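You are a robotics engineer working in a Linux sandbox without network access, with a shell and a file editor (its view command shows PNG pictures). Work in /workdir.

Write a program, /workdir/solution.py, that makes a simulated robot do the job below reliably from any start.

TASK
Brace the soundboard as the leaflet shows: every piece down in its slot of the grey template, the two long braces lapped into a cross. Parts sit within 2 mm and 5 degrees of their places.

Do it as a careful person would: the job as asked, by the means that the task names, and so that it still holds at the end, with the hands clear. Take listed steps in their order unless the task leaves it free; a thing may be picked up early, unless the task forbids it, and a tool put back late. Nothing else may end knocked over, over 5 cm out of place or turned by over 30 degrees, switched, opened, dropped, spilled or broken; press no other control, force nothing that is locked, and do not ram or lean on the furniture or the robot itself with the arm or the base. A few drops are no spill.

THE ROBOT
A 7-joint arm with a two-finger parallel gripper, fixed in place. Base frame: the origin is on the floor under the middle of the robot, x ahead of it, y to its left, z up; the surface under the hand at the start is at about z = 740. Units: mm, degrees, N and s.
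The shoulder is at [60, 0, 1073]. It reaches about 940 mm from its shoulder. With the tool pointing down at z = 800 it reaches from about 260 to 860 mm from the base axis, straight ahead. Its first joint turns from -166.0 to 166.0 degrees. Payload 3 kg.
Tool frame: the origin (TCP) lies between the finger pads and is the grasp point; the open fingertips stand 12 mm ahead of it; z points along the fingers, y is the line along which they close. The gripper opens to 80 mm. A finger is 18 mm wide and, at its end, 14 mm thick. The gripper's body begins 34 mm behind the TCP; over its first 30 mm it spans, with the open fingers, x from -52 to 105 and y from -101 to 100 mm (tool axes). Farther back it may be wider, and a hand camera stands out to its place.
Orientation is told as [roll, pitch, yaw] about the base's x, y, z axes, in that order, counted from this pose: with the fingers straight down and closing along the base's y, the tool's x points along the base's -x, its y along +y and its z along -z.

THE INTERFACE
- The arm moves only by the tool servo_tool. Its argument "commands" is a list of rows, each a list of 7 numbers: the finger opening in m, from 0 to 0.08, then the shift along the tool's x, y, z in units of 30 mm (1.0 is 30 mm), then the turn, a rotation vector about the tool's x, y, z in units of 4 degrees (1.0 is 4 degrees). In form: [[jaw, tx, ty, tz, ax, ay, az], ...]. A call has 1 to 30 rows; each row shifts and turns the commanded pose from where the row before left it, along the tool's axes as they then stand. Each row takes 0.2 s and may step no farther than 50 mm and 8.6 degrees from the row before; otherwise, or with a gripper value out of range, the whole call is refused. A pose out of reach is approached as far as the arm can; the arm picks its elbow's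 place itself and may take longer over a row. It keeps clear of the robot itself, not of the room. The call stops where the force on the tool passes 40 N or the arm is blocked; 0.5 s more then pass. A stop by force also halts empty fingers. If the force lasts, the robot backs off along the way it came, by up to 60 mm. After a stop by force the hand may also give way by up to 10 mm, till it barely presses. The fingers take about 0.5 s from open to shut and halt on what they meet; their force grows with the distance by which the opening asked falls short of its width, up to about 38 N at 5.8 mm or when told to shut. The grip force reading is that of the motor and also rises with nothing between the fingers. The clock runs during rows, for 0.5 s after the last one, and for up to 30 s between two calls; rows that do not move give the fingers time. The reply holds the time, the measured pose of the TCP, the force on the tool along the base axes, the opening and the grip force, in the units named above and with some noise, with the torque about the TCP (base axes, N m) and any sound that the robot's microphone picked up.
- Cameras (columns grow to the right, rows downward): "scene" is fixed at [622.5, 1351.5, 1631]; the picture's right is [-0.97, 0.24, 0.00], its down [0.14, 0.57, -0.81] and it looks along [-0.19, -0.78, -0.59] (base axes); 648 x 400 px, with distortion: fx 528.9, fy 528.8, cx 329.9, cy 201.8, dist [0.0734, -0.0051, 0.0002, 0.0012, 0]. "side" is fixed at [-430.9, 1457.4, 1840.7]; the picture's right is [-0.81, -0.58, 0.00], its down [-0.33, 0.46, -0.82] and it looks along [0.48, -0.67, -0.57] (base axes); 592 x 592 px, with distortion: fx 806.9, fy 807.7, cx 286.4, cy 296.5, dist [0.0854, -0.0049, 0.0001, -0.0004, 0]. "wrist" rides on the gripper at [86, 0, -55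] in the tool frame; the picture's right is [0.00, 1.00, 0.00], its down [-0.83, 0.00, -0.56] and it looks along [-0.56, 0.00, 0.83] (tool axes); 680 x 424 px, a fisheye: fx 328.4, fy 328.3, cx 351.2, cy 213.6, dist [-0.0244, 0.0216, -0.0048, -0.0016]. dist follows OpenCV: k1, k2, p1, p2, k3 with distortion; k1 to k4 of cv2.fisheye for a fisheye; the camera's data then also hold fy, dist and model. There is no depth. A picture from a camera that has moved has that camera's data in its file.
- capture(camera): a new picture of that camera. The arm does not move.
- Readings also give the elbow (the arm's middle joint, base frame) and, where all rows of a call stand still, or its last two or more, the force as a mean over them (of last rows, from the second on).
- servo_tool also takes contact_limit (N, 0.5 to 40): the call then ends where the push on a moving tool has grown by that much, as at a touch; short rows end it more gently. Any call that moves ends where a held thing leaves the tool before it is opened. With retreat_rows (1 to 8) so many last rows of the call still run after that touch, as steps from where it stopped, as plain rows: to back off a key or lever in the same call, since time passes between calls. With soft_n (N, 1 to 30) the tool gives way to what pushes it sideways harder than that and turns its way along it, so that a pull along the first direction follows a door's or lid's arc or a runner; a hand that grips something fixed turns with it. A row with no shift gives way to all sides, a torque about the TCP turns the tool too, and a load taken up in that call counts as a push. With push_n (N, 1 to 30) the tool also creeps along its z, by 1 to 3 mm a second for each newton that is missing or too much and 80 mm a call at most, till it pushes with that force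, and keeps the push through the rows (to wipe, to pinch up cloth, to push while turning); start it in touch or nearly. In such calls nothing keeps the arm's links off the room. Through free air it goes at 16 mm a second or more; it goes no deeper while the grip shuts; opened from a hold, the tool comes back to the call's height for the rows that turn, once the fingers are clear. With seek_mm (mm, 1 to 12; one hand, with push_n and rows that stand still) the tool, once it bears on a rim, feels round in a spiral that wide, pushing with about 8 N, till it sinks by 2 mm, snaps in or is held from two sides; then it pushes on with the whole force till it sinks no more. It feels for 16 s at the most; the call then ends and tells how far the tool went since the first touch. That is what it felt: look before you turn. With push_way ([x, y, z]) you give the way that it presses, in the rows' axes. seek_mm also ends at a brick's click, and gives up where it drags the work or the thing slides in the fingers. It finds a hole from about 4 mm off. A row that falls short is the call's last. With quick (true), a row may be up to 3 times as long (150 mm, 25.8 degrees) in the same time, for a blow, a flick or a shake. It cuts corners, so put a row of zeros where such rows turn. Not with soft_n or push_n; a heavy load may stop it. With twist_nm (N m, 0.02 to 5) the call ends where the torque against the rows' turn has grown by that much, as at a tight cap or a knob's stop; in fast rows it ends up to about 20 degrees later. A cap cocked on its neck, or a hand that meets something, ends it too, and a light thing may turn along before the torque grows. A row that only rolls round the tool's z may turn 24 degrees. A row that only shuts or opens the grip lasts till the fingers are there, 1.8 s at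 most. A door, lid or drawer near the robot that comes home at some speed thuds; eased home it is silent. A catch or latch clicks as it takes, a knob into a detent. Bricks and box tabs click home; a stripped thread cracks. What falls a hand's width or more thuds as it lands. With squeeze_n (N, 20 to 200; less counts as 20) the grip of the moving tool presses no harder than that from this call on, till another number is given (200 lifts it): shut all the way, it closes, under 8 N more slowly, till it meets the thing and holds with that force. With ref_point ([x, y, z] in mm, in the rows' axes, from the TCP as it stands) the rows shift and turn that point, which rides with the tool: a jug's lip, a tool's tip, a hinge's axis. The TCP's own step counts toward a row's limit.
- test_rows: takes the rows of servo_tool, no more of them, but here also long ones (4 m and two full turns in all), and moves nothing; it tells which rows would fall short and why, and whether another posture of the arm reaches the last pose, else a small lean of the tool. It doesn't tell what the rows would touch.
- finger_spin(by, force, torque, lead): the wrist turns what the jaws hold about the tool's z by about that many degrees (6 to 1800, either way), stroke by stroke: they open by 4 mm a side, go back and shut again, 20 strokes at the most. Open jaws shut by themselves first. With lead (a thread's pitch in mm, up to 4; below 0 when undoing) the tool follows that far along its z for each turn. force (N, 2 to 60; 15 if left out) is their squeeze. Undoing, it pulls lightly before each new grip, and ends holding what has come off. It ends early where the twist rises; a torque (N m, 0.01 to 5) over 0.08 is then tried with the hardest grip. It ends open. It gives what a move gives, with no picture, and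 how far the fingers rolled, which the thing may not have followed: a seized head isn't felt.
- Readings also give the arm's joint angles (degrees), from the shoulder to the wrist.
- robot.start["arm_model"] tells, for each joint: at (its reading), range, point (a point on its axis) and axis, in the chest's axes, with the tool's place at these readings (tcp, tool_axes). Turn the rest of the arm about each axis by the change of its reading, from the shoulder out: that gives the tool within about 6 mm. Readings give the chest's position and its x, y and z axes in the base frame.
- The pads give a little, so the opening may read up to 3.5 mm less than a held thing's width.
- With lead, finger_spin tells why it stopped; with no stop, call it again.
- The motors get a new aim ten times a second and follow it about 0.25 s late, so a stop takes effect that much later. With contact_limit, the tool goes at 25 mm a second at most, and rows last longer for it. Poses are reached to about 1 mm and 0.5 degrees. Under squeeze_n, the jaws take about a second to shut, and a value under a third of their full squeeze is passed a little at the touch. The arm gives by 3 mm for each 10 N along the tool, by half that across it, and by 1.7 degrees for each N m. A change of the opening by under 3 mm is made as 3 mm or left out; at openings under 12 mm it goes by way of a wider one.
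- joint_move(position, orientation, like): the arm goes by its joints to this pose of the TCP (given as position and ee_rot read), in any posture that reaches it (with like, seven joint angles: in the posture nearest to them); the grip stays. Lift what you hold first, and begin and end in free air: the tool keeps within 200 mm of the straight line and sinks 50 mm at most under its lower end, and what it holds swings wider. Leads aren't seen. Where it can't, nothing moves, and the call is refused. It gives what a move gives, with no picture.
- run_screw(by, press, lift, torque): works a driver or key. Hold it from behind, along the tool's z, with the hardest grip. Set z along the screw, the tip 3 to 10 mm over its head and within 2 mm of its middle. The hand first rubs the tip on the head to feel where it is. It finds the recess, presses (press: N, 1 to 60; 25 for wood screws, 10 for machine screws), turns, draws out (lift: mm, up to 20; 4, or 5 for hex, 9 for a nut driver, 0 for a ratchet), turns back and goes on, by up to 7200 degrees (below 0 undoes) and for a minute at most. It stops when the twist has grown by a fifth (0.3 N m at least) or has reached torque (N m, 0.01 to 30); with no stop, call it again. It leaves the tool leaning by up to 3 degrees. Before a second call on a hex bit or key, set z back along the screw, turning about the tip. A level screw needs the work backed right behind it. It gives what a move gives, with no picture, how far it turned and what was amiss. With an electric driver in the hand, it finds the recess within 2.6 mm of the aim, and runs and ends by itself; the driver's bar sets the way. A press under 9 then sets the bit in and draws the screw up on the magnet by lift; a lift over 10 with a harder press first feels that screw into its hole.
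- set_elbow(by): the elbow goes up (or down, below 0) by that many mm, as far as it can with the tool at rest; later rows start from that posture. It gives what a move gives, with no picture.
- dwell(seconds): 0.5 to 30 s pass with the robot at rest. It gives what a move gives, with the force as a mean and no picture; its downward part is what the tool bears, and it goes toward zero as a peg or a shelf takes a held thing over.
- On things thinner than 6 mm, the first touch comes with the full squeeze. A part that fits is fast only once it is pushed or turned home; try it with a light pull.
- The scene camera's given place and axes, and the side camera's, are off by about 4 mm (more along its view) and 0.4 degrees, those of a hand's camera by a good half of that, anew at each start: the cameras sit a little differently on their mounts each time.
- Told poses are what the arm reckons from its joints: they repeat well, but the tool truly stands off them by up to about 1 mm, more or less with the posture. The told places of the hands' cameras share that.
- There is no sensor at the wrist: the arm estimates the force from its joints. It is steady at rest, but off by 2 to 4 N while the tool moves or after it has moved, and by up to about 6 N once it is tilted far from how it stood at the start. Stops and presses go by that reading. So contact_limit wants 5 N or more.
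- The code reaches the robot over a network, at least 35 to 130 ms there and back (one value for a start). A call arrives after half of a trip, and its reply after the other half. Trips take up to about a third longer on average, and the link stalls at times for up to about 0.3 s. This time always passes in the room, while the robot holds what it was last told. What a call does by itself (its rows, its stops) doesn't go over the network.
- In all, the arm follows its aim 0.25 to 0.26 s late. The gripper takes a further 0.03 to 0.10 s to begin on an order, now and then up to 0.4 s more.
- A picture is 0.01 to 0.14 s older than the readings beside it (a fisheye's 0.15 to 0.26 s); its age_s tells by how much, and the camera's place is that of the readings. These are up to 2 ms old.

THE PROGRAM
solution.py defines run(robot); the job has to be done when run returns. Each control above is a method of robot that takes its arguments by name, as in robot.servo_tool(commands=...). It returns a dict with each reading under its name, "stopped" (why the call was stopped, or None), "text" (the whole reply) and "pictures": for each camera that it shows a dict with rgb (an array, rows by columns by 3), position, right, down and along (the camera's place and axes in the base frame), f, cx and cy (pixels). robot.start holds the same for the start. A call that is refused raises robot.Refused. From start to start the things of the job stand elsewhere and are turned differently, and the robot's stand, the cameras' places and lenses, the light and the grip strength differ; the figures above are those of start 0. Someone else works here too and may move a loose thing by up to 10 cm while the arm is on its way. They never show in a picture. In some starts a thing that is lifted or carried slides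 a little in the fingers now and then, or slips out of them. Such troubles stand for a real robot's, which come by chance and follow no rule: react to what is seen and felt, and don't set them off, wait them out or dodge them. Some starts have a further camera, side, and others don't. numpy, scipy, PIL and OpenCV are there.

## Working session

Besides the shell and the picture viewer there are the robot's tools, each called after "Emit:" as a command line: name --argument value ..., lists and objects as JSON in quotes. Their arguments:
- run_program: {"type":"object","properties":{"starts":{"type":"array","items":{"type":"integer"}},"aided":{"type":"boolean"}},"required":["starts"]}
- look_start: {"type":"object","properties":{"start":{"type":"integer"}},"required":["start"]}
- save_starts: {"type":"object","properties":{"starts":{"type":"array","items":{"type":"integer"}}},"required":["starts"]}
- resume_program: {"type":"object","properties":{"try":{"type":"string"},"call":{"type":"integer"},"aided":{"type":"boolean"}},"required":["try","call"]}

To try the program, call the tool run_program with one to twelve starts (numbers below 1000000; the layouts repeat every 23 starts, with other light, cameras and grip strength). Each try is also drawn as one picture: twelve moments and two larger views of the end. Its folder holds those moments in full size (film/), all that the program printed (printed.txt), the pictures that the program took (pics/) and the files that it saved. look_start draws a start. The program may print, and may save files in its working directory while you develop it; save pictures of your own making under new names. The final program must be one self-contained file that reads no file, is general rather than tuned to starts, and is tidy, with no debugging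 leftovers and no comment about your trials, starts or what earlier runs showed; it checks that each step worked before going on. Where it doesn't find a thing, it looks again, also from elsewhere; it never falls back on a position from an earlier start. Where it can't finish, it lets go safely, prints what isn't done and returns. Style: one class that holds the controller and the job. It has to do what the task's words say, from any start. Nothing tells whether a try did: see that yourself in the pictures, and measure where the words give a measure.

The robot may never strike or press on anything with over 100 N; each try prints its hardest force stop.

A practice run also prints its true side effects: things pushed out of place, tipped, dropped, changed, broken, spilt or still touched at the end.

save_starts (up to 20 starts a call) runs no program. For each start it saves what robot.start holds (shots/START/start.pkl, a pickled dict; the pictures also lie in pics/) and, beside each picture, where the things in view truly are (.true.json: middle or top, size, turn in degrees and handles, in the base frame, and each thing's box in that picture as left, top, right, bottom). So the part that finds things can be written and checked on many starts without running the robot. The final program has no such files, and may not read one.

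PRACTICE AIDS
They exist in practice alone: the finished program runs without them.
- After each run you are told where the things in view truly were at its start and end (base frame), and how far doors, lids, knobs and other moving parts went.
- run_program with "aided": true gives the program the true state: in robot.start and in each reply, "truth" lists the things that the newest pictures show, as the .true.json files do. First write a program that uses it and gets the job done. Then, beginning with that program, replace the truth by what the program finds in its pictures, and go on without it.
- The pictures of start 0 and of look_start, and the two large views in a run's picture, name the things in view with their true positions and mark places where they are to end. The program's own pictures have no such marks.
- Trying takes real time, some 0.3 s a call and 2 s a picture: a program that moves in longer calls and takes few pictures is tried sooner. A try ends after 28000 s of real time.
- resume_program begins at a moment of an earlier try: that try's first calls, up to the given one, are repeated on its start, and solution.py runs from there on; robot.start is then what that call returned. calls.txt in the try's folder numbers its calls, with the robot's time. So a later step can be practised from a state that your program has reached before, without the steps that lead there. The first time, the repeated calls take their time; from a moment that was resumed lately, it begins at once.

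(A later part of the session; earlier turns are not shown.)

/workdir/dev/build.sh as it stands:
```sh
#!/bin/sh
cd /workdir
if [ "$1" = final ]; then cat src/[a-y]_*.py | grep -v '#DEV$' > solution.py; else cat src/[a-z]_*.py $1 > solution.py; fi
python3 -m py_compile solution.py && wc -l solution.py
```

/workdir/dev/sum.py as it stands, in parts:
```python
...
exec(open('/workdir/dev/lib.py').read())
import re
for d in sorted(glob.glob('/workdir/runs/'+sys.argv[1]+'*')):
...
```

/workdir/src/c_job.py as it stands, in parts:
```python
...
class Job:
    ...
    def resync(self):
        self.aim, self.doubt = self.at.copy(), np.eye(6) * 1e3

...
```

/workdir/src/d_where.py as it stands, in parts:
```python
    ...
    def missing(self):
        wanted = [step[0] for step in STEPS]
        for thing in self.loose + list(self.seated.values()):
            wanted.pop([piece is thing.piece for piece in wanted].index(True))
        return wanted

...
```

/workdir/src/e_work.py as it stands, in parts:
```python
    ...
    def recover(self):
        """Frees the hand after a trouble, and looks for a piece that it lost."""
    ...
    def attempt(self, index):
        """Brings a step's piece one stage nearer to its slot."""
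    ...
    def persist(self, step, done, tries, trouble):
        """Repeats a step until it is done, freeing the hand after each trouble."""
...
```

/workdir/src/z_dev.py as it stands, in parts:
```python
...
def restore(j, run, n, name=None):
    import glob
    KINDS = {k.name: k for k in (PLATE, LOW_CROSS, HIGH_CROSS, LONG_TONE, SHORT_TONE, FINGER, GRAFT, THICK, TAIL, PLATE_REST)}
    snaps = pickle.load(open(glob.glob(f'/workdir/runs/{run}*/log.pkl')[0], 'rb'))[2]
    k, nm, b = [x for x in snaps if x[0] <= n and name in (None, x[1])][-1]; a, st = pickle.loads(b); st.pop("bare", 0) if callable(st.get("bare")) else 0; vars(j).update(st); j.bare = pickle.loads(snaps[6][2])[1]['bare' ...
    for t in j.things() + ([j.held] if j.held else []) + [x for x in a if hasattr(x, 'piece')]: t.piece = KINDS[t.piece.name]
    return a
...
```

```bash
cd /workdir; cat src/c_job.py
```

```text
# ---------------------------------------------------------------- the job

class Job:
    """The controller and the job. A step that goes wrong raises RuntimeError; it is then tried afresh."""

    def __init__(self, robot):
        self.robot = robot
        self.jaw = 80.0
        self.table = 740.0
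        self.mount = np.eye(4)          # how the hand camera truly sits, against how it is told to
        self.board = self.leaflet = self.colours = self.bare = self.bench = None
        self.loose, self.clutter, self.strays, self.seated = [], [], [], {}
        self.drops, self.refuted = [], []       # where pieces fell, and where one was wrongly thought to lie
        self.held = self.grip = None    # the thing in the fingers and its pose in the tool's frame
        self.trust = 0.0                # how much speaks for the names given to the two cross braces
        self.restless, self.dice = False, np.random.default_rng(0)
        self.read(robot.start)
        self.resync()

    # ------------------------------------------------------------ moving

    def read(self, reply):
        self.at = shift(*reply['position']) @ DOWN
        self.at[:3, :3] = Rotation.from_euler('xyz', reply['ee_rot'], degrees=True).as_matrix() @ DOWN[:3, :3]
        self.width, self.twist, self.wrist = reply['grip_width'], reply['joint angles'][2], -reply['joint angles'][6]

    def resync(self):
        self.aim, self.doubt = self.at.copy(), np.eye(6) * 1e3

    def learn(self):
        """Rows add up on a commanded pose that is never told; readings in free air refine our copy of it.

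        Tells whether the reading was near enough to that pose to be trusted.
        """
        effect = np.eye(6)
        effect[:3, 3:] = np.radians(np.cross(np.eye(3), self.aim[:3, 3])).T
        error = np.r_[self.at[:3, 3] - self.aim[:3, 3], rotvec(self.at @ inv(self.aim))]
        doubt = effect @ self.doubt @ effect.T + np.diag(np.square([0.05] * 3 + [0.03] * 3))
        weight = inv(doubt + np.diag(np.square([0.35] * 3 + [0.2] * 3)))
        if error @ weight @ error > 80 or norm(error[:3]) > 10:
            note('   short', error, polar(self.at), stretch(self.aim))  #DEV
            return False
        self.aim = nudge(inv(effect) @ doubt @ weight @ error) @ self.aim
        self.doubt = inv(effect) @ (doubt - doubt @ weight @ doubt) @ inv(effect).T
        return True

    def send(self, poses, **options):
        """Runs the tool through these poses. Tells why it was stopped, if it was."""
        for first in range(0, len(poses), 30):
            part = poses[first:first + 30]
            steps = [inv(a) @ b for a, b in zip([self.aim] + part, part)]
            rows = [[self.jaw / 1000, *(s[:3, 3] / 30).tolist(), *(rotvec(s) / 4).tolist()] for s in steps]
            try:
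                reply = self.robot.servo_tool(commands=rows, **options)
            except self.robot.Refused as refusal:
                raise RuntimeError(f'a move was refused ({refusal})') from refusal
            self.read(reply)
            if reply['stopped']:
                self.resync()
                if self.held and self.width < 3:
                    raise RuntimeError(f'the {self.held.piece.name} slipped out of the fingers')
                return reply['stopped']
            self.aim = part[-1]
        return None

    def move(self, poses, **options):
        """A move through free air that ends at rest."""
        stopped = self.send(poses + poses[-1:] * 2, **options)
        if stopped:
            raise RuntimeError(stopped)
        if not self.learn():
            self.send([shift(z=z) @ self.aim for z in (2, 4, 2, 0, 0, 0)])      # the arm catches up only while it moves
            if not self.learn():
                self.resync()
                raise RuntimeError('the arm fell short of a pose')

    def trim(self, goal, point, slack):
        """The arm makes small moves only roughly: aims anew until a point of the tool is within slack of its goal."""
        for count in range(16):
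            error = carry(inv(goal) @ self.at, point) - point
            if (abs(error) < np.multiply(slack, 1 + count / 12)).all():
                break
            wander = 0.7 * np.multiply(slack, np.sin(count * np.array([2.1, 1.3, 2.9])))
            self.send([self.aim @ shift(*(wander - 0.8 * error))] * 3)
        note('   trim', count, error, rotvec(inv(goal) @ self.at))  #DEV

    def set_jaw(self, opening):
        self.jaw = float(np.clip(opening, 0, 80))
        self.send([self.aim] * 3)

    def raise_elbow(self):
        """The elbow drifts sideways and down as the wrist turns: brings it back up."""
        if abs(self.twist) > 30:
            with suppress(self.robot.Refused):
                self.read(self.robot.set_elbow(by=400))
                self.resync()

    def unwind(self):
        """Takes the hand high up and there brings an upper arm that has twisted round back to its plain posture."""
        start = polar(self.aim, self.wrist)
        up, out = start.copy(), np.array([start[0], 560, self.table + 400, 0, 0, 0])
        up[1:3] = min(start[1], 560), out[2]
        self.send(arc([start, up, out], 24))
        with suppress(self.robot.Refused):
            self.read(self.robot.joint_move(position=unpolar(*out)[:3, 3].tolist(), orientation=[0, 0, out[0]],
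                                            like=[out[0], 5, 0, 115, 0, 70, 0]))
        self.resync()

    def body(self):
        points = hand_points(max(self.jaw, self.width))
        return np.vstack([points, carry(self.grip, self.held.piece.points)]) if self.held else points

    def travel(self, goal):
        """Goes up as far as needed, round the shoulder, nearer to it where the leaflet is in the way, and down."""
        self.raise_elbow()
        floor, body = self.terrain(self.things(), 9), self.body()
        start, end = polar(self.aim, self.wrist), polar(goal)
        routes, step = [], 24 if self.held else 44
        for limit in sorted({min(r, max(start[1], end[1])) for r in (900, 780, 700, 640, 580, 520, 440, 360)}):
            stations = np.array([start, start, end, end])
            stations[1:3, 1] = np.minimum(stations[1:3, 1], limit)
            poses = [self.aim] + arc(stations, 22)
            cruise = max(pose[2, 3] - clearance(pose, body, floor) for pose in poses) + (13 if self.held else 18)
            stations[:, 2] = np.maximum(stations[:, 2], cruise)
            overboard = self.held is not None and any(self.overboard(pose @ self.grip) for pose in poses)
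            poses = arc([start, *stations, end], step) + [goal]
            beyond = max(map(stretch, poses)) > max(712, stretch(self.aim) + 1, stretch(goal) + 1)
            routes.append((cruise + 0.012 * step * len(poses) + 150 * overboard + 200 * beyond, poses))
        self.move(min(routes, key=lambda route: route[0])[1])

    def effort(self, pose):
        return abs(polar(pose)[3] - self.wrist) + 10 * strain(pose)

    def vantage(self, point, yaws, height, past=0):
        """A clear pose within reach that looks at a point, with the hand turned to one of these headings."""
        floor, body = self.terrain(self.things(), 4), hand_points(80)
        bearing = polar(shift(*point) @ DOWN)[0]
        for lean, extra in sorted(itertools.product((0, 10, 20, 30, 40, -15), (0, 25, 50, 90)), key=lambda o: abs(o[0]) + o[1] / 3):
            poses = [shift(*point) @ turn(z=bearing) @ turn(y=-lean) @ turn(z=yaw - bearing)
                     @ shift(past, 0, height + extra) @ DOWN for yaw in yaws]
            poses = [pose for pose in poses if in_reach(pose) and clearance(pose, body, floor) > 10]
            if poses:
                return min(poses, key=lambda pose: self.effort(pose) + self.chance(400))
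        return None

    # ------------------------------------------------------------ looking

    def look(self, pose=None):
        if pose is not None:
            self.travel(pose)
        view = as_view(self.robot.capture(camera='wrist')['pictures']['wrist'])
        view.tool, view.width = self.at, self.width
        return self.develop(view)

    def develop(self, view):
        """Works out what in a picture is wood, pale or dark, and what the fingers hide."""
        view.pose = view.told @ self.mount
        rows, columns = np.indices(view.light.shape)
        gap = view.width / 2 - 0.3
        (_, top), (left, _), (right, _) = project(view, carry(view.tool, [(10, 0, 13), (-9, -gap, 12), (-9, gap, 12)]))
        between = (columns > left) & (columns < right)
        in_lens = np.hypot(columns - view.lens['cx'], rows - view.lens['cy']) < 325
        view.clear = (((rows < top - 8) | between) & in_lens).astype(np.uint8)
        if self.colours is not None:
            mat, grey, spruce, oak = self.colours
            colour = np.dstack([view.red, view.blue, view.light])
            woody = np.array([grey[1] - mat[1], mat[0] - grey[0], 0])
            glare = np.clip((view.rgb[..., :2].max(2) - 205) / 55, 0, 1)
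            wood = (colour - grey) @ woody / ((spruce - grey) @ woody)
            view.wood = (wood + glare * (1 - np.minimum(wood, 0))).astype(np.float32)
            view.mat = (norm((colour - mat)[..., :2], axis=2) / norm((grey - mat)[:2]) < 0.5).astype(np.float32)
            view.dark = np.clip((colour - grey) @ [4.5, 2.7, 0], -0.4, 1.5).astype(np.float32)
            view.painted = (view.red - grey[0] > 0.78).astype(np.uint8)
            oaken = cv2.GaussianBlur((colour - spruce) @ [1, 0, 0.04] / ((oak - spruce) @ [1, 0, 0.04]), (0, 0), 1.0)
            on_oak = np.zeros_like(view.wood)
            for polygon, value in [(flat(BASE, BASE_TOP), 1), (flat(BASE, MAT_TOP), 1), (template_outline(5), 0), (sound_hole(), 1)]:
                paint(on_oak, project(view, carry(self.board, subdivide(polygon, 10)[0])), value)
            around = cv2.blur(view.light * on_oak, (71, 71)) / (cv2.blur(on_oak, (71, 71)) + 1e-6)
            bright = np.maximum(view.light - around - 0.15, 0) / 0.15
            view.spruce, view.pale = ((view.wood * (1 - on_oak * np.clip(x, 0, 1))).astype(np.float32) for x in (oaken, oaken - bright))
        return view

    def learn_colours(self, view):
        plate = carry(shift(*STEPS[0][1:3], -SLOT_DEPTH) @ turn(z=STEPS[0][3]), ground((-35, -6), (35, 7), 0, 2))
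        patches = [subdivide(flat(BASE, MAT_TOP) * [1.1, 1.13, 1], 3)[0], subdivide(template_outline(-10), 3)[0],
                   plate.reshape(-1, 3), subdivide(flat(BASE, BASE_TOP) * [0.97, 0.96, 1], 3)[0]]
        colour = np.dstack([view.red, view.blue, view.light])
        self.colours = []
        for patch in patches:
            pixels = project(view, carry(self.board, patch))[None]
            self.colours.append(np.median(sample(colour, pixels)[sample(view.clear, pixels) > 0], axis=0))

    def fit_board(self, views, spread, reaches):
        """Fits the template, and with it the camera's mount, to the slots in these views. Gives the share of rim found."""
        board, mount, change = self.board, self.mount, np.zeros(10)
        for reach in reaches:
            traced = [trace_slots(view, self.board, self.empty_slots(), reach) for view in views]

            def errors(x):
                self.board, self.mount = board @ shift(*x[:3]) @ turn(z=x[3]), mount @ nudge(x[4:])
                for view in views:
                    view.pose = view.told @ self.mount
                return np.concatenate([misfit(edges.view, carry(self.board, points), edges) for points, edges in traced])

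            change = settle(errors, change, spread, 0.4 * reach)
            left = errors(change)
        return (abs(left) < 1).sum() / (sum(edges.visible.sum() for _, edges in traced) + 5)

    def find_board(self):
        """Spots the board in the pictures at hand, or else looks round for it, and then looks at it from above."""
        pictures = self.robot.start['pictures']
        views = [as_view(pictures[name]) for name in ('scene', 'side') if name in pictures] + [self.look()]
        z = self.table - MAT_TOP
        for bearing in (0, 50, 100, -50, -100, 0):
            likeness, board = max((spot_board(view, (-600, -1000), (1000, 1000), z, 8, range(0, 360, 8)) for view in views),
                                  key=lambda match: match[0])
            if likeness > 0.4:
                towards, radius = polar(board @ DOWN)[:2]
                view, middle = self.look(unpolar(towards, radius - 45, z + 250)), board[:2, 3]
                yaws = [heading(board) + half + d for half in (0, 180) for d in range(-8, 9, 2)]
                likeness, self.board = spot_board(view, middle - 330, middle + 330, z, 2.5, yaws)
                if likeness > 0.55:
                    self.learn_colours(view)
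                    if self.fit_board([self.develop(view)], [9, 9, 9, 3] + [1e-3] * 6, (5, 4, 3, 2)) > 0.4:
                        return view
                self.board = self.colours = None
            views = [self.look(unpolar(bearing, 380, self.table + 320))]
        raise RuntimeError('the template was not found')

    def survey(self, offset=0.0):
        middle = polar(self.board @ DOWN)[0] + offset
        stations = [(b, 316) for b in (-54, -18, 18, 54)] + [(b, 600) for b in (56, 28, 0, -28, -56)]
        return [self.look(unpolar(middle + bearing, radius, self.table + 320)) for bearing, radius in stations]

    def feel_template(self):
        """Touches a bare spot of the template with the shut fingers and gives its height."""
        self.jaw = 0.0
        over = self.vantage(carry(self.board, (-32, 0, 0)), [heading(self.board) + 90, heading(self.board) - 90], 40)
        self.travel(over)
        self.move(line(over, shift(z=-14) @ over, 8))
        touched = self.send(line(self.aim, shift(z=-50) @ over, 0.8), contact_limit=6)
        self.send([shift(z=-1.5) @ self.aim] * 3)
        height = self.at[2, 3] - 12
        note('   probe', height, REC.log[-1][2]['force'])  #DEV
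        self.move(line(self.aim, over, 8))
        self.jaw = 80.0
        if not touched:
            raise RuntimeError('the template was not felt where it was seen')
        return height

    def get_bearings(self):
        """Finds the board, the leaflet and the pieces, and measures on the way how the camera sits."""
        self.board = self.colours = None
        self.loose, self.clutter = [], []
        views = [self.find_board()]
        views += self.survey()
        self.table = self.board[2, 3] + MAT_TOP
        self.find_leaflet(views)
        spots = [(-40, 0, 0), (-70, 0, 90), (-10, 0, 180), (10, 10, 270)]
        poses = [self.board @ shift(x, y, 75) @ turn(z=yaw) @ DOWN for x, y, yaw in spots]
        poses = [pose for pose in poses if in_reach(pose) and strain(pose) < 10]
        close = [self.look(pose) for pose in sorted(poses, key=lambda pose: polar(pose)[3])]
        spread = [9, 9, 1e-3, 3, 4, 4, 4, 0.5, 0.5, 0.5]        # views from above cannot tell the height: that is felt
        self.fit_board(views[:1] + close, spread, (12, 10, 8, 6, 4))
        if self.fit_board(views + close, spread, (4, 3, 2, 2)) < 0.4:
            raise RuntimeError('the slots were not made out')
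        self.fit_board(close, [1e-3, 1e-3, 3] + [1e-3] * 7, (3, 2, 2))
        rise = shift(z=self.feel_template() - self.board[2, 3])
        self.board, self.mount = rise @ self.board, inv(close[0].told) @ rise @ close[0].pose
        self.table = self.board[2, 3] + MAT_TOP
        views = [self.develop(view) for view in views]
        self.find_leaflet(views)
        self.find_bench(views)
        self.find_pieces(views, self.board[:3, 3], 720)
        self.find_strays()
```

```bash
cd /workdir; cat > dev/exp17.py <<'E'
def DEV(j):
    RUN,N,NAME,I=CASE
    at,w,tw,wr=j.at,j.width,j.twist,j.wrist; restore(j,RUN,N,NAME); j.at,j.width,j.twist,j.wrist=at,w,tw,wr; j.resync()
    print([k for k in vars(j)], [t.piece.name for t in j.missing()] if 0 else '', j.drops, j.held and j.held.piece.name)
    if NAME=='recover': j.recover()
    try: j.persist(lambda: j.attempt(I), lambda: I in j.seated, 12, 'no')
    except RuntimeError as e: print(e)
CASE=('041_start145',595,'recover',10)
E
dev/build.sh dev/exp17.py
```

```text
1698 solution.py
```

Emit:
resume_program --try "041_start145" --call 595

```text
start 145: the program ran to its end; ended at 1380 s after 55 calls; force stops 0; side effects: none; picture: runs/042_start145/film.png
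truly, at the start (base frame, mm): top-notched cross brace middle [123.0, 659.0, 748.0], turned -151.0 degrees; bottom-notched cross brace middle [883.0, -6.0, 748.0], turned -153.0 degrees; thick cross bar middle [678.0, 83.0, 748.0], turned 56.0 degrees; long tone bar middle [281.0, 570.0, 747.0], turned 45.0 degrees; short tone bar middle [243.0, 493.0, 747.0], turned 45.0 degrees; finger brace middle [81.0, 458.0, 746.0], turned 87.0 degrees; finger brace middle [370.0, 682.0, 746.0], turned -15.0 degrees; finger brace middle [301.0, 727.0, 746.0], turned -17.0 degrees; finger brace middle [383.0, 76.0, 746.0], turned 119.0 degrees; finger brace middle [656.0, 343.0, 746.0], turned 150.0 degrees; finger brace middle [787.0, 202.0, 746.0], turned 76.0 degrees; flat neck graft middle [669.0, -55.0, 744.0], turned 71.0 degrees; tail block middle [133.0, 509.0, 755.0], turned 2.0 degrees; dark bridge plate middle [852.0, 89.0, 753.0], turned -45.0 degrees
truly, at the end (base frame, mm): top-notched cross brace middle [418.0, 262.0, 763.0], turned 0.0 degrees; bottom-notched cross brace middle [453.0, 297.0, 763.0], turned -90.0 degrees; thick cross bar middle [678.0, 83.0, 748.0], turned 56.0 degrees; long tone bar middle [367.0, 353.0, 762.0], turned 59.0 degrees; short tone bar middle [334.0, 373.0, 762.0], turned 59.0 degrees; finger brace middle [341.0, 229.0, 761.0], turned 90.0 degrees; finger brace middle [485.0, 374.0, 761.0], turned 0.0 degrees; finger brace middle [480.0, 158.0, 761.0], turned -45.0 degrees; finger brace middle [380.0, 229.0, 761.0], turned -90.0 degrees; finger brace middle [556.0, 234.0, 761.0], turned 135.0 degrees; finger brace middle [485.0, 334.0, 761.0], turned -180.0 degrees; flat neck graft middle [669.0, -55.0, 744.0], turned 71.0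 degrees; tail block middle [133.0, 509.0, 755.0], turned 2.0 degrees; dark bridge plate middle [403.0, 312.0, 757.0], turned -45.0 degrees; wooden rest middle [851.0, 91.0, 745.0], turned 43.0 degrees; bracing leaflet middle [757.0, 467.0, 873.0], turned -49.0 degrees
['robot', 'jaw', 'table', 'mount', 'board', 'leaflet', 'colours', 'bare', 'bench', 'loose', 'clutter', 'strays', 'seated', 'drops', 'refuted', 'held', 'grip', 'trust', 'restless', 'dice', 'at', 'width', 'twist', 'wrist', 'aim', 'doubt']  [array([364.97, 334.89, 775.72]), array([414.13, 341.92, 781.08]), array([770.71,  -0.52, 784.83]), array([352.92, 366.66, 776.4 ]), array([288.04, 447.99, 776.3 ]), array([708.04, 237.96, 770.2 ]), array([724.98, 188.6 , 769.97]), array([481.11, 399.07, 782.86]), array([506.33,   2.98, 780.62]), array([145.52, 435.23, 782.79]), array([623.11, 119.51, 777.4 ])] finger brace
calls 55 cpu 3 seated 11
```

```bash
cd /workdir; cat runs/042_start145/trace.txt | grep -v trim | cut -c1-150; sed -i "s/^CASE=.*/CASE=('041_start138',688,'attempt',10)/; /print(\[k for/d" dev/exp17.py; dev/build.sh dev/exp17.py
```

```text
11 find_pieces . . 240 -> None
11    missing []
11 recover -> None
14    side finger brace(496.2 237.5 760.9 169.7)0.77
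16    side finger brace(496.2 237.1 761.7 169.1)0.66
16 inspect finger brace(496.2 237.1 761.7 169.1)0.66 -> .
16 roll_over finger brace(496.2 237.1 761.7 169.1)0.66 . . -> False
16 any_grasp finger brace(496.2 237.1 761.7 169.1)0.66 . -> .
18    along [-0.31 -0.06 -0.16] -0.4 0.71 dz None
22    width 10.8 12.0 axis 2 [ 27.35 496.5  771.2  141.46  -9.37  -5.93]
23 pick finger brace(496.5 237.1 761.8 169.0)0.66 . . . -> None
28 lay_down (569.5 3.2 743.5 169.2) -> None
30    side finger brace(569.0 3.9 743.3 168.8)0.94
30 inspect finger brace(569.0 3.9 743.3 168.8)0.94 -> .
32    along [-0.29 -0.49  0.46] 0.0 0.9 dz 0.32
35    rolled 14 [ 0.03 -3.25  3.01] [0.0, 0.9, 1.9]
36 roll_over finger brace(569.0 2.7 740.1 168.6)0.94 . . -> True
38    side finger brace(569.0 2.0 739.9 168.5)0.90
38 inspect finger brace(569.0 2.0 739.9 168.5)0.90 -> .
40    along [0.27 0.64 0.83] 0.09 0.83 dz 0.73
44    width 5.8 7.0 axis 1 [  0.19 508.8  758.4  168.51  -0.1   -0.1 ]
45 pick finger brace(568.6 1.5 740.2 168.6)0.90 . . . -> None
47    in hand [ 0.58 -0.09  0.11] [ 0.01 -0.39  0.01] 0.92
47    grip [-0.79 -0.08 18.18] slot [-0.2   0.09  0.35] 0.01 0.87
47 aim_at_slot 10 (479.9 159.1 755.0 135.0) -> (479.9 158.9 755.4 135.0)
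50    tap 0 0 -0.33 [0.53 0.41] [ 0.09 -0.38  0.22] [-3.3, 4.6, 3.1]
50 insert 10 (479.9 158.9 755.4 135.0) -> True
55    side finger brace(480.2 158.7 754.4 -45.0)0.77
55 inspect finger brace(480.2 158.7 754.4 -45.0)0.77 -> .
55    ends [-0.64 -0.5 ] [ 0.51 -0.09]
55 check 10 -> True
1697 solution.py
```

Emit:
resume_program --try "041_start138" --call 688

```text
start 138: the program ran to its end; ended at 1613 s after 96 calls; force stops 0; side effects: none; picture: runs/043_start138/film.png
truly, at the start (base frame, mm): top-notched cross brace middle [398.0, 506.0, 748.0], turned -2.0 degrees; bottom-notched cross brace middle [424.0, -21.0, 748.0], turned -2.0 degrees; thick cross bar middle [503.0, -60.0, 748.0], turned 1.0 degrees; long tone bar middle [413.0, 570.0, 747.0], turned 6.0 degrees; short tone bar middle [259.0, 585.0, 747.0], turned -53.0 degrees; finger brace middle [356.0, 607.0, 746.0], turned -177.0 degrees; finger brace middle [598.0, 510.0, 746.0], turned -43.0 degrees; finger brace middle [319.0, 719.0, 746.0], turned -143.0 degrees; finger brace middle [401.0, -245.0, 746.0], turned 103.0 degrees; finger brace middle [496.0, -285.0, 746.0], turned -173.0 degrees; finger brace middle [500.0, -227.0, 746.0], turned 120.0 degrees; flat neck graft middle [308.0, -133.0, 744.0], turned -151.0 degrees; tail block middle [482.0, 654.0, 755.0], turned -92.0 degrees; dark bridge plate middle [505.0, -145.0, 753.0], turned -110.0 degrees
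truly, at the end (base frame, mm): top-notched cross brace middle [381.0, 240.0, 763.0], turned -45.0 degrees; bottom-notched cross brace middle [430.0, 240.0, 763.0], turned -135.0 degrees; thick cross bar middle [503.0, -60.0, 748.0], turned 1.0 degrees; long tone bar middle [411.0, 340.0, 762.0], turned 14.0 degrees; short tone bar middle [399.0, 378.0, 762.0], turned -166.0 degrees; finger brace middle [478.0, 244.0, 761.0], turned 135.0 degrees; finger brace middle [352.0, 124.0, 761.0], turned -90.0 degrees; finger brace middle [507.0, 272.0, 761.0], turned 135.0 degrees; finger brace middle [331.0, 243.0, 761.0], turned -135.0 degrees; finger brace middle [458.0, 122.0, 761.0], turned -90.0 degrees; finger brace middle [303.0, 271.0, 761.0], turned -135.0 degrees; flat neck graft middle [308.0, -133.0, 744.0], turned -151.0 degrees; tail block middle [482.0, 654.0, 755.0], turned -92.0 degrees; dark bridge plate middle [405.0, 286.0, 757.0], turned -90.0 degrees; wooden rest middle [506.0, -142.0, 745.0], turned -18.0 degrees; bracing leaflet middle [752.0, 176.0, 873.0], turned -91.0 degrees
calls 96 cpu 12 seated 11
```

```bash
cd /workdir; dev/build.sh
```

```text
1690 solution.py
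```

Emit:
run_program --starts '[200,201,202,203,204,205,206,207,208,209,210,211]' --aided false

```text
start 200: the program ran to its end; ended at 1024 s after 444 calls; force stops 0; side effects: none; picture: runs/044_start200/film.png
truly, at the start (base frame, mm): top-notched cross brace middle [294.0, 432.0, 748.0], turned 50.0 degrees; bottom-notched cross brace middle [760.0, 128.0, 748.0], turned -139.0 degrees; thick cross bar middle [719.0, 11.0, 748.0], turned -146.0 degrees; long tone bar middle [147.0, 451.0, 747.0], turned -39.0 degrees; short tone bar middle [449.0, 610.0, 747.0], turned -172.0 degrees; finger brace middle [244.0, 656.0, 746.0], turned 37.0 degrees; finger brace middle [138.0, 645.0, 746.0], turned 156.0 degrees; finger brace middle [411.0, 725.0, 746.0], turned -137.0 degrees; finger brace middle [614.0, -15.0, 746.0], turned -142.0 degrees; finger brace middle [474.0, 42.0, 746.0], turned -108.0 degrees; finger brace middle [847.0, 100.0, 746.0], turned 96.0 degrees; flat neck graft middle [854.0, -124.0, 744.0], turned 89.0 degrees; tail block middle [298.0, 512.0, 755.0], turned 28.0 degrees; dark bridge plate middle [787.0, -43.0, 753.0], turned -32.0 degrees
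truly, at the end (base frame, mm): top-notched cross brace middle [488.0, 262.0, 763.0], turned 0.0 degrees; bottom-notched cross brace middle [523.0, 297.0, 763.0], turned -90.0 degrees; thick cross bar middle [613.0, 172.0, 763.0], turned -135.0 degrees; long tone bar middle [438.0, 354.0, 762.0], turned -121.0 degrees; short tone bar middle [404.0, 373.0, 762.0], turned -121.0 degrees; finger brace middle [625.0, 235.0, 761.0], turned -45.0 degrees; finger brace middle [551.0, 159.0, 761.0], turned 135.0 degrees; finger brace middle [555.0, 373.0, 761.0], turned -180.0 degrees; finger brace middle [555.0, 334.0, 761.0], turned 180.0 degrees; finger brace middle [451.0, 229.0, 761.0], turned -90.0 degrees; finger brace middle [412.0, 229.0, 761.0], turned 90.0 degrees; flat neck graft middle [634.0, 151.0, 759.0], turned 45.0 degrees; tail block middle [381.0, 403.0, 770.0], turned 45.0 degrees; dark bridge plate middle [473.0, 312.0, 757.0], turned -45.0 degrees; bracing leaflet middle [767.0, 533.0, 873.0], turned -52.0 degrees
calls 444 cpu 65 seated 14

start 201: the program ran to its end; ended at 981 s after 436 calls; force stops 0; side effects: none; picture: runs/044_start201/film.png
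truly, at the start (base frame, mm): top-notched cross brace middle [226.0, 502.0, 748.0], turned 45.0 degrees; bottom-notched cross brace middle [601.0, 128.0, 748.0], turned 45.0 degrees; thick cross bar middle [669.0, 92.0, 748.0], turned 13.0 degrees; long tone bar middle [364.0, 606.0, 747.0], turned -42.0 degrees; short tone bar middle [188.0, 622.0, 747.0], turned -38.0 degrees; finger brace middle [268.0, 604.0, 746.0], turned -78.0 degrees; finger brace middle [290.0, 745.0, 746.0], turned -28.0 degrees; finger brace middle [103.0, 507.0, 746.0], turned -178.0 degrees; finger brace middle [552.0, -57.0, 746.0], turned -60.0 degrees; finger brace middle [686.0, -22.0, 746.0], turned -75.0 degrees; finger brace middle [574.0, 5.0, 746.0], turned 179.0 degrees; flat neck graft middle [616.0, -114.0, 744.0], turned -178.0 degrees; tail block middle [49.0, 487.0, 755.0], turned -63.0 degrees; dark bridge plate middle [776.0, 81.0, 753.0], turned -45.0 degrees; bracing leaflet middle [657.0, 548.0, 873.0], turned -54.0 degrees
truly, at the end (base frame, mm): top-notched cross brace middle [382.0, 297.0, 763.0], turned 0.0 degrees; bottom-notched cross brace middle [417.0, 332.0, 763.0], turned -90.0 degrees; thick cross bar middle [507.0, 207.0, 763.0], turned 45.0 degrees; long tone bar middle [332.0, 389.0, 762.0], turned 59.0 degrees; short tone bar middle [298.0, 408.0, 762.0], turned -121.0 degrees; finger brace middle [448.0, 369.0, 761.0], turned -180.0 degrees; finger brace middle [445.0, 194.0, 761.0], turned -45.0 degrees; finger brace middle [449.0, 409.0, 761.0], turned -180.0 degrees; finger brace middle [305.0, 265.0, 761.0], turned -90.0 degrees; finger brace middle [520.0, 269.0, 761.0], turned -45.0 degrees; finger brace middle [345.0, 265.0, 761.0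], turned -90.0 degrees; flat neck graft middle [529.0, 187.0, 759.0], turned -135.0 degrees; tail block middle [275.0, 438.0, 770.0], turned -135.0 degrees; dark bridge plate middle [367.0, 347.0, 757.0], turned -45.0 degrees; wooden rest middle [776.0, 81.0, 745.0], turned 45.0 degrees; bracing leaflet middle [657.0, 548.0, 873.0], turned -54.0 degrees
calls 436 cpu 74 seated 14

start 202: the program ran to its end; ended at 853 s after 391 calls; force stops 0; side effects: none; picture: runs/044_start202/film.png
truly, at the start (base frame, mm): top-notched cross brace middle [253.0, 544.0, 748.0], turned 50.0 degrees; bottom-notched cross brace middle [593.0, 148.0, 748.0], turned 45.0 degrees; thick cross bar middle [720.0, 146.0, 748.0], turned 30.0 degrees; long tone bar middle [342.0, 723.0, 747.0], turned -36.0 degrees; short tone bar middle [66.0, 421.0, 747.0], turned 17.0 degrees; finger brace middle [289.0, 527.0, 746.0], turned 50.0 degrees; finger brace middle [41.0, 590.0, 746.0], turned 29.0 degrees; finger brace middle [250.0, 674.0, 746.0], turned 31.0 degrees; finger brace middle [452.0, 1.0, 746.0], turned 111.0 degrees; finger brace middle [681.0, -46.0, 746.0], turned -106.0 degrees; finger brace middle [800.0, 68.0, 746.0], turned -134.0 degrees; flat neck graft middle [557.0, 6.0, 744.0], turned -162.0 degrees; tail block middle [108.0, 505.0, 755.0], turned 109.0 degrees; dark bridge plate middle [816.0, 152.0, 753.0], turned -49.0 degrees
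truly, at the end (base frame, mm): top-notched cross brace middle [382.0, 297.0, 763.0], turned 0.0 degrees; bottom-notched cross brace middle [417.0, 332.0, 763.0], turned -90.0 degrees; thick cross bar middle [507.0, 207.0, 763.0], turned 45.0 degrees; long tone bar middle [332.0, 389.0, 762.0], turned -121.0 degrees; short tone bar middle [298.0, 409.0, 762.0], turned 59.0 degrees; finger brace middle [449.0, 369.0, 761.0], turned 0.0 degrees; finger brace middle [305.0, 265.0, 761.0], turned -90.0 degrees; finger brace middle [448.0, 409.0, 761.0], turned 0.0 degrees; finger brace middle [345.0, 265.0, 761.0], turned 90.0 degrees; finger brace middle [445.0, 194.0, 761.0], turned -45.0 degrees; finger brace middle [520.0, 269.0, 761.0], turned -45.0 degrees; flat neck graft middle [528.0, 186.0, 759.0], turned -135.0 degrees; tail block middle [275.0, 438.0, 770.0], turned 45.0 degrees; dark bridge plate middle [367.0, 347.0, 757.0], turned -45.0 degrees; bracing leaflet middle [714.0, 479.0, 873.0], turned -46.0 degrees; wooden rest middle [816.0, 153.0, 745.0], turned 41.0 degrees
calls 391 cpu 68 seated 14

start 203: the program ran to its end; ended at 993 s after 428 calls; force stops 0; side effects: none; picture: runs/044_start203/film.png
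truly, at the start (base frame, mm): top-notched cross brace middle [278.0, 518.0, 748.0], turned -151.0 degrees; bottom-notched cross brace middle [686.0, 124.0, 748.0], turned 56.0 degrees; thick cross bar middle [746.0, 328.0, 748.0], turned -45.0 degrees; long tone bar middle [361.0, 680.0, 747.0], turned 121.0 degrees; short tone bar middle [188.0, 708.0, 747.0], turned 62.0 degrees; finger brace middle [247.0, 590.0, 746.0], turned -163.0 degrees; finger brace middle [105.0, 482.0, 746.0], turned 177.0 degrees; finger brace middle [166.0, 551.0, 746.0], turned -73.0 degrees; finger brace middle [848.0, 50.0, 746.0], turned -66.0 degrees; finger brace middle [558.0, -1.0, 746.0], turned 38.0 degrees; finger brace middle [674.0, -10.0, 746.0], turned 120.0 degrees; flat neck graft middle [781.0, -70.0, 744.0], turned -21.0 degrees; tail block middle [426.0, 702.0, 755.0], turned 107.0 degrees; dark bridge plate middle [914.0, 110.0, 753.0], turned -17.0 degrees
truly, at the end (base frame, mm): top-notched cross brace middle [453.0, 297.0, 763.0], turned 0.0 degrees; bottom-notched cross brace middle [488.0, 332.0, 763.0], turned -90.0 degrees; thick cross bar middle [577.0, 207.0, 763.0], turned -135.0 degrees; long tone bar middle [403.0, 389.0, 762.0], turned 59.0 degrees; short tone bar middle [369.0, 408.0, 762.0], turned 59.0 degrees; finger brace middle [519.0, 369.0, 761.0], turned 180.0 degrees; finger brace middle [376.0, 265.0, 761.0], turned 90.0 degrees; finger brace middle [519.0, 410.0, 761.0], turned -180.0 degrees; finger brace middle [591.0, 269.0, 761.0], turned -45.0 degrees; finger brace middle [416.0, 265.0, 761.0], turned 90.0 degrees; finger brace middle [515.0, 195.0, 761.0], turned 135.0 degrees; flat neck graft middle [599.0, 186.0, 759.0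], turned 45.0 degrees; tail block middle [346.0, 438.0, 770.0], turned 45.0 degrees; dark bridge plate middle [437.0, 347.0, 757.0], turned -45.0 degrees; wooden rest middle [914.0, 110.0, 745.0], turned 73.0 degrees
calls 428 cpu 69 seated 14

start 204: the program ran to its end; ended at 997 s after 428 calls; force stops 0; side effects: none; picture: runs/044_start204/film.png
truly, at the start (base frame, mm): top-notched cross brace middle [52.0, 561.0, 748.0], turned -47.0 degrees; bottom-notched cross brace middle [708.0, 164.0, 748.0], turned 42.0 degrees; thick cross bar middle [730.0, -45.0, 748.0], turned 121.0 degrees; long tone bar middle [327.0, 617.0, 747.0], turned -115.0 degrees; short tone bar middle [355.0, 779.0, 747.0], turned 128.0 degrees; finger brace middle [192.0, 252.0, 746.0], turned 59.0 degrees; finger brace middle [174.0, 732.0, 746.0], turned -110.0 degrees; finger brace middle [68.0, 479.0, 746.0], turned -161.0 degrees; finger brace middle [603.0, -31.0, 746.0], turned 132.0 degrees; finger brace middle [857.0, 8.0, 746.0], turned 78.0 degrees; finger brace middle [498.0, 45.0, 746.0], turned 57.0 degrees; flat neck graft middle [730.0, 120.0, 744.0], turned 42.0 degrees; tail block middle [186.0, 536.0, 755.0], turned 124.0 degrees; dark bridge plate middle [809.0, 121.0, 753.0], turned -33.0 degrees
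truly, at the end (base frame, mm): top-notched cross brace middle [382.0, 297.0, 763.0], turned 0.0 degrees; bottom-notched cross brace middle [417.0, 333.0, 763.0], turned -90.0 degrees; thick cross bar middle [507.0, 207.0, 763.0], turned 45.0 degrees; long tone bar middle [332.0, 389.0, 762.0], turned -121.0 degrees; short tone bar middle [298.0, 409.0, 762.0], turned 59.0 degrees; finger brace middle [448.0, 369.0, 761.0], turned 0.0 degrees; finger brace middle [444.0, 195.0, 761.0], turned 135.0 degrees; finger brace middle [448.0, 409.0, 761.0], turned -180.0 degrees; finger brace middle [305.0, 265.0, 761.0], turned 90.0 degrees; finger brace middle [520.0, 269.0, 761.0], turned 136.0 degrees; finger brace middle [345.0, 265.0, 761.0], turned 91.0 degrees; flat neck graft middle [528.0, 186.0, 759.0], turned 45.0 degrees; tail block middle [276.0, 438.0, 770.0], turned 45.0 degrees; dark bridge plate middle [367.0, 347.0, 757.0], turned -45.0 degrees; wooden rest middle [812.0, 119.0, 745.0], turned 59.0 degrees; bracing leaflet middle [628.0, 532.0, 873.0], turned -40.0 degrees
calls 428 cpu 78 seated 14

start 205: the simulator could not run this start; take another

start 206: the simulator could not run this start; take another

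start 207: the simulator could not run this start; take another

start 208: the program ran to its end; ended at 900 s after 391 calls; force stops 0; side effects: none; picture: runs/044_start208/film.png
truly, at the start (base frame, mm): top-notched cross brace middle [292.0, 653.0, 748.0], turned 22.0 degrees; bottom-notched cross brace middle [679.0, 137.0, 748.0], turned 46.0 degrees; thick cross bar middle [714.0, 73.0, 748.0], turned 30.0 degrees; long tone bar middle [316.0, 508.0, 747.0], turned -149.0 degrees; short tone bar middle [66.0, 499.0, 747.0], turned 97.0 degrees; finger brace middle [133.0, 576.0, 746.0], turned 175.0 degrees; finger brace middle [203.0, 510.0, 746.0], turned 108.0 degrees; finger brace middle [467.0, 653.0, 746.0], turned 37.0 degrees; finger brace middle [706.0, -95.0, 746.0], turned 23.0 degrees; finger brace middle [847.0, 147.0, 746.0], turned 94.0 degrees; finger brace middle [854.0, 1.0, 746.0], turned -136.0 degrees; flat neck graft middle [587.0, -20.0, 744.0], turned 132.0 degrees; tail block middle [223.0, 417.0, 755.0], turned -80.0 degrees; dark bridge plate middle [800.0, 56.0, 753.0], turned -49.0 degrees
truly, at the end (base frame, mm): top-notched cross brace middle [452.0, 297.0, 763.0], turned 0.0 degrees; bottom-notched cross brace middle [488.0, 332.0, 763.0], turned -90.0 degrees; thick cross bar middle [577.0, 207.0, 763.0], turned 45.0 degrees; long tone bar middle [403.0, 389.0, 762.0], turned -121.0 degrees; short tone bar middle [368.0, 409.0, 762.0], turned 59.0 degrees; finger brace middle [416.0, 265.0, 761.0], turned -90.0 degrees; finger brace middle [520.0, 409.0, 761.0], turned 0.0 degrees; finger brace middle [519.0, 369.0, 761.0], turned 0.0 degrees; finger brace middle [515.0, 195.0, 761.0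], turned 135.0 degrees; finger brace middle [376.0, 265.0, 761.0], turned 90.0 degrees; finger brace middle [591.0, 270.0, 761.0], turned -45.0 degrees; flat neck graft middle [598.0, 186.0, 759.0], turned -135.0 degrees; tail block middle [346.0, 438.0, 770.0], turned -135.0 degrees; dark bridge plate middle [437.0, 347.0, 757.0], turned -45.0 degrees
calls 391 cpu 71 seated 14

start 209: the simulator could not run this start; take another

start 210: the program ran to its end; ended at 963 s after 427 calls; force stops 0; side effects: none; picture: runs/044_start210/film.png
truly, at the start (base frame, mm): top-notched cross brace middle [264.0, 610.0, 748.0], turned 49.0 degrees; bottom-notched cross brace middle [612.0, 155.0, 748.0], turned 46.0 degrees; thick cross bar middle [728.0, 214.0, 748.0], turned -126.0 degrees; long tone bar middle [297.0, 690.0, 747.0], turned 44.0 degrees; short tone bar middle [101.0, 800.0, 747.0], turned -85.0 degrees; finger brace middle [233.0, 671.0, 746.0], turned -121.0 degrees; finger brace middle [176.0, 675.0, 746.0], turned 94.0 degrees; finger brace middle [205.0, 324.0, 746.0], turned -21.0 degrees; finger brace middle [689.0, -4.0, 746.0], turned -135.0 degrees; finger brace middle [746.0, 323.0, 746.0], turned 59.0 degrees; finger brace middle [573.0, 47.0, 746.0], turned 27.0 degrees; flat neck graft middle [638.0, -42.0, 744.0], turned -61.0 degrees; tail block middle [272.0, 761.0, 755.0], turned 162.0 degrees; dark bridge plate middle [728.0, 116.0, 753.0], turned -40.0 degrees
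truly, at the end (base frame, mm): top-notched cross brace middle [382.0, 368.0, 763.0], turned 0.0 degrees; bottom-notched cross brace middle [417.0, 403.0, 763.0], turned -90.0 degrees; thick cross bar middle [507.0, 278.0, 763.0], turned -135.0 degrees; long tone bar middle [332.0, 459.0, 762.0], turned 59.0 degrees; short tone bar middle [298.0, 480.0, 762.0], turned -121.0 degrees; finger brace middle [449.0, 440.0, 761.0], turned -180.0 degrees; finger brace middle [305.0, 335.0, 761.0], turned 90.0 degrees; finger brace middle [450.0, 480.0, 761.0], turned 0.0 degrees; finger brace middle [445.0, 265.0, 761.0], turned -45.0 degrees; finger brace middle [520.0, 340.0, 761.0], turned 135.0 degrees; finger brace middle [345.0, 335.0, 761.0], turned 90.0 degrees; flat neck graft middle [529.0, 257.0, 759.0], turned 45.0 degrees; tail block middle [276.0, 509.0, 770.0], turned -135.0 degrees; dark bridge plate middle [367.0, 418.0, 757.0], turned -45.0 degrees; wooden rest middle [730.0, 115.0, 745.0], turned 51.0 degrees; bracing leaflet middle [646.0, 623.0, 873.0], turned -45.0 degrees
calls 427 cpu 66 seated 14

start 211: the simulator could not run this start; take another
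```

```bash
cd /workdir; ls -d runs/044*; python3 dev/sum.py 044; df -h /workdir /tmp | cat; free -m; du -sh runs
```

```text
runs/044_start200
runs/044_start201
runs/044_start202
runs/044_start203
runs/044_start204
runs/044_start205
runs/044_start206
runs/044_start207
runs/044_start208
runs/044_start209
runs/044_start210
runs/044_start211
044_start200 taps 14 picks 18 : 
044_start201 taps 14 picks 17 : 45!bridge plate slipped; 92 slid; 110 slid
044_start202 taps 14 picks 16 : 
044_start203 taps 14 picks 17 : 267!F does not lie as it seemed to; 291 gone:F(674
044_start204 taps 14 picks 18 : 
Filesystem      Size  Used Avail Use% Mounted on
/dev/vda        252G  9.6G   72G  12% /
/dev/vda        252G  9.6G   72G  12% /
               total        used        free      shared  buff/cache   available
Mem:            3984         396        3040          13         785        3588
Swap:              0           0           0
8.0G	runsTraceback (most recent call last):
  File "/workdir/dev/sum.py", line 5, in <module>
    T=open(d+'/trace.txt').read().replace('top-notched cross brace','X1').replace('bottom-notched cross brace','X2').replace('finger brace','F').split('\n'); out=[]
      ~~~~^^^^^^^^^^^^^^^^
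FileNotFoundError: [Errno 2] No such file or directory: '/workdir/runs/044_start205/trace.txt'
```

View /workdir/runs/044_start210/film.png

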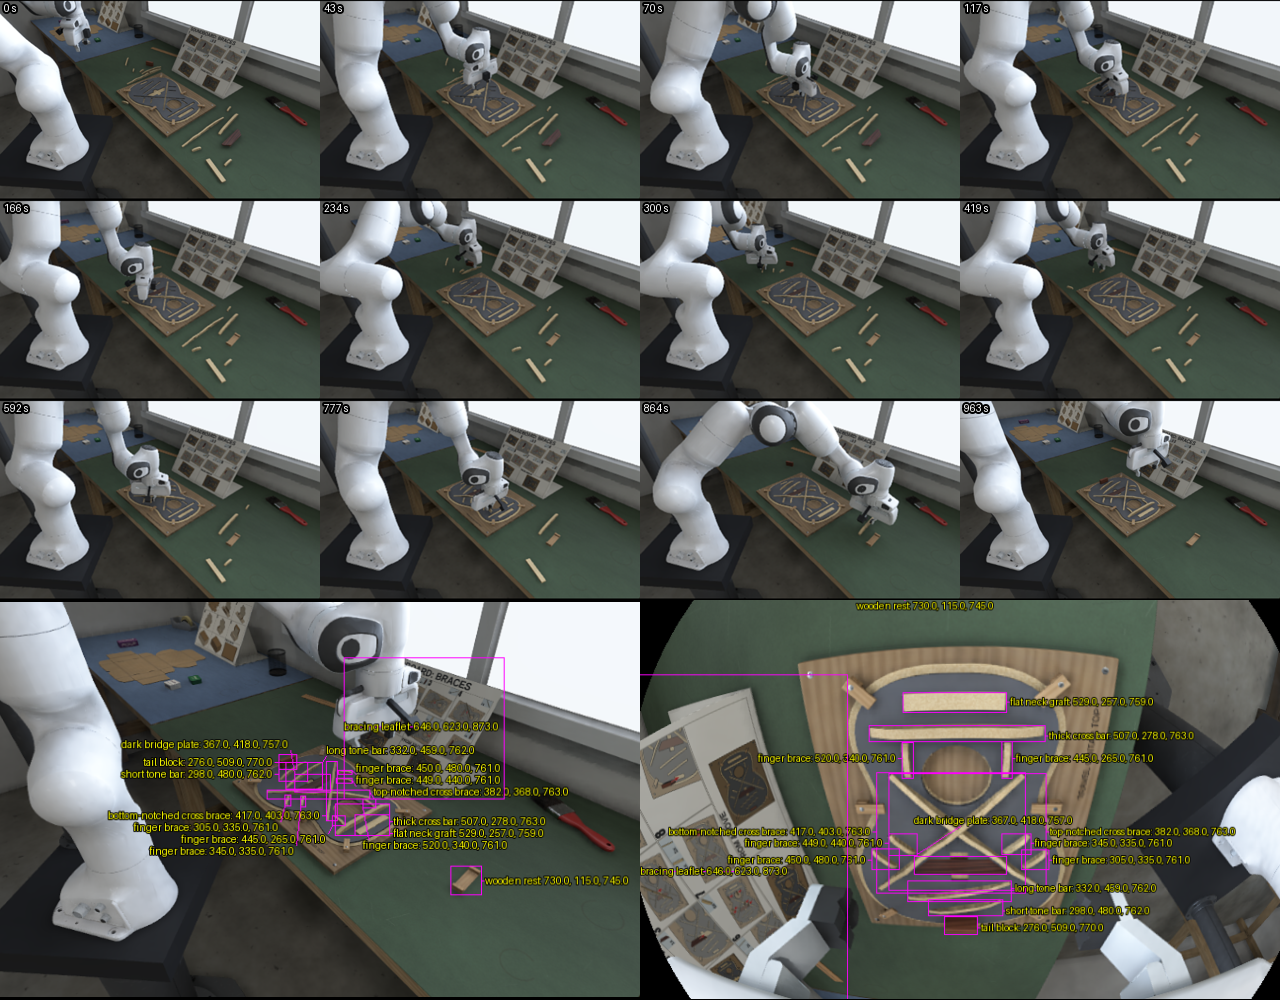

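```bash
cd /workdir; for s in 205 206 207 209 211; do echo "== $s"; ls -la runs/044_start$s | head -12; ls runs/044_start$s/pics 2>/dev/null | wc -l; tail -3 runs/044_start$s/calls.txt 2>/dev/null; cat runs/044_start$s/printed.txt 2>/dev/null | tail -3; done; sed -i "s#^    T=open(d#    if not os.path.exists(d+'/trace.txt'): continue\n    T=open(d#; s/^import re/import re, os/" dev/sum.py; python3 dev/sum.py 044 | tail -2; ls -la --time-style=full-iso runs | grep 044
```

```text
== 205
total 108
drwxr-xr-x  4 agent agent  4096 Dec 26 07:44 .
drwxr-xr-x 92 agent agent  4096 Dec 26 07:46 ..
drwxr-xr-x  2 agent agent  4096 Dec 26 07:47 .link
drwxr-xr-x  2 agent agent  4096 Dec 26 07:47 pics
-rw-r--r--  1 agent agent     0 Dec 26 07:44 printed.txt
-rw-r--r--  1 agent agent 93267 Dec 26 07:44 solution.py
48
== 206
total 108
drwxr-xr-x  4 agent agent  4096 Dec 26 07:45 .
drwxr-xr-x 92 agent agent  4096 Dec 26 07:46 ..
drwxr-xr-x  2 agent agent  4096 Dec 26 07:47 .link
drwxr-xr-x  2 agent agent  4096 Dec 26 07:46 pics
-rw-r--r--  1 agent agent     0 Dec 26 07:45 printed.txt
-rw-r--r--  1 agent agent 93267 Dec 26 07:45 solution.py
36
== 207
total 108
drwxr-xr-x  4 agent agent  4096 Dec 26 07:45 .
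drwxr-xr-x 92 agent agent  4096 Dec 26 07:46 ..
drwxr-xr-x  2 agent agent  4096 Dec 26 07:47 .link
drwxr-xr-x  2 agent agent  4096 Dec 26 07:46 pics
-rw-r--r--  1 agent agent     0 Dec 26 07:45 printed.txt
-rw-r--r--  1 agent agent 93267 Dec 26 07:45 solution.py
34
== 209
total 108
drwxr-xr-x  4 agent agent  4096 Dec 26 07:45 .
drwxr-xr-x 92 agent agent  4096 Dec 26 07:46 ..
drwxr-xr-x  2 agent agent  4096 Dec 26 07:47 .link
drwxr-xr-x  2 agent agent  4096 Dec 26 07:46 pics
-rw-r--r--  1 agent agent     0 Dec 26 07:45 printed.txt
-rw-r--r--  1 agent agent 93267 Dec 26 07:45 solution.py
36
== 211
total 108
drwxr-xr-x  4 agent agent  4096 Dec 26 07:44 .
drwxr-xr-x 92 agent agent  4096 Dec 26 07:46 ..
drwxr-xr-x  2 agent agent  4096 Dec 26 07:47 .link
drwxr-xr-x  2 agent agent  4096 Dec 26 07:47 pics
-rw-r--r--  1 agent agent     0 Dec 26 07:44 printed.txt
-rw-r--r--  1 agent agent 93267 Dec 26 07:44 solution.py
44
044_start208 taps 14 picks 16 : 
044_start210 taps 14 picks 17 : 167 dragT; 207!F does not lie as it seemed to; 211 gone:F(746
drwxr-xr-x 10 agent agent 4096 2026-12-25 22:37:11.852484044 +0000 ..
drwxr-xr-x  4 agent agent 4096 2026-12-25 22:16:51.404432567 +0000 009_start5
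drwxr-xr-x  4 agent agent 4096 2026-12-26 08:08:43.997930429 +0000 044_start200
drwxr-xr-x  4 agent agent 4096 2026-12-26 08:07:46.121927988 +0000 044_start201
drwxr-xr-x  4 agent agent 4096 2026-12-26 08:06:05.821923757 +0000 044_start202
drwxr-xr-x  4 agent agent 4096 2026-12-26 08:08:35.929930089 +0000 044_start203
drwxr-xr-x  4 agent agent 4096 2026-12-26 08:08:33.069929968 +0000 044_start204
drwxr-xr-x  4 agent agent 4096 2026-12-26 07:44:35.137869319 +0000 044_start205
drwxr-xr-x  4 agent agent 4096 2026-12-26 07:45:43.941872221 +0000 044_start206
drwxr-xr-x  4 agent agent 4096 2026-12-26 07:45:43.397872198 +0000 044_start207
drwxr-xr-x  4 agent agent 4096 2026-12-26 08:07:41.517927794 +0000 044_start208
drwxr-xr-x  4 agent agent 4096 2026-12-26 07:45:44.961872264 +0000 044_start209
drwxr-xr-x  4 agent agent 4096 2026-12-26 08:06:57.897925954 +0000 044_start210
drwxr-xr-x  4 agent agent 4096 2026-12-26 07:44:35.345869327 +0000 044_start211
```

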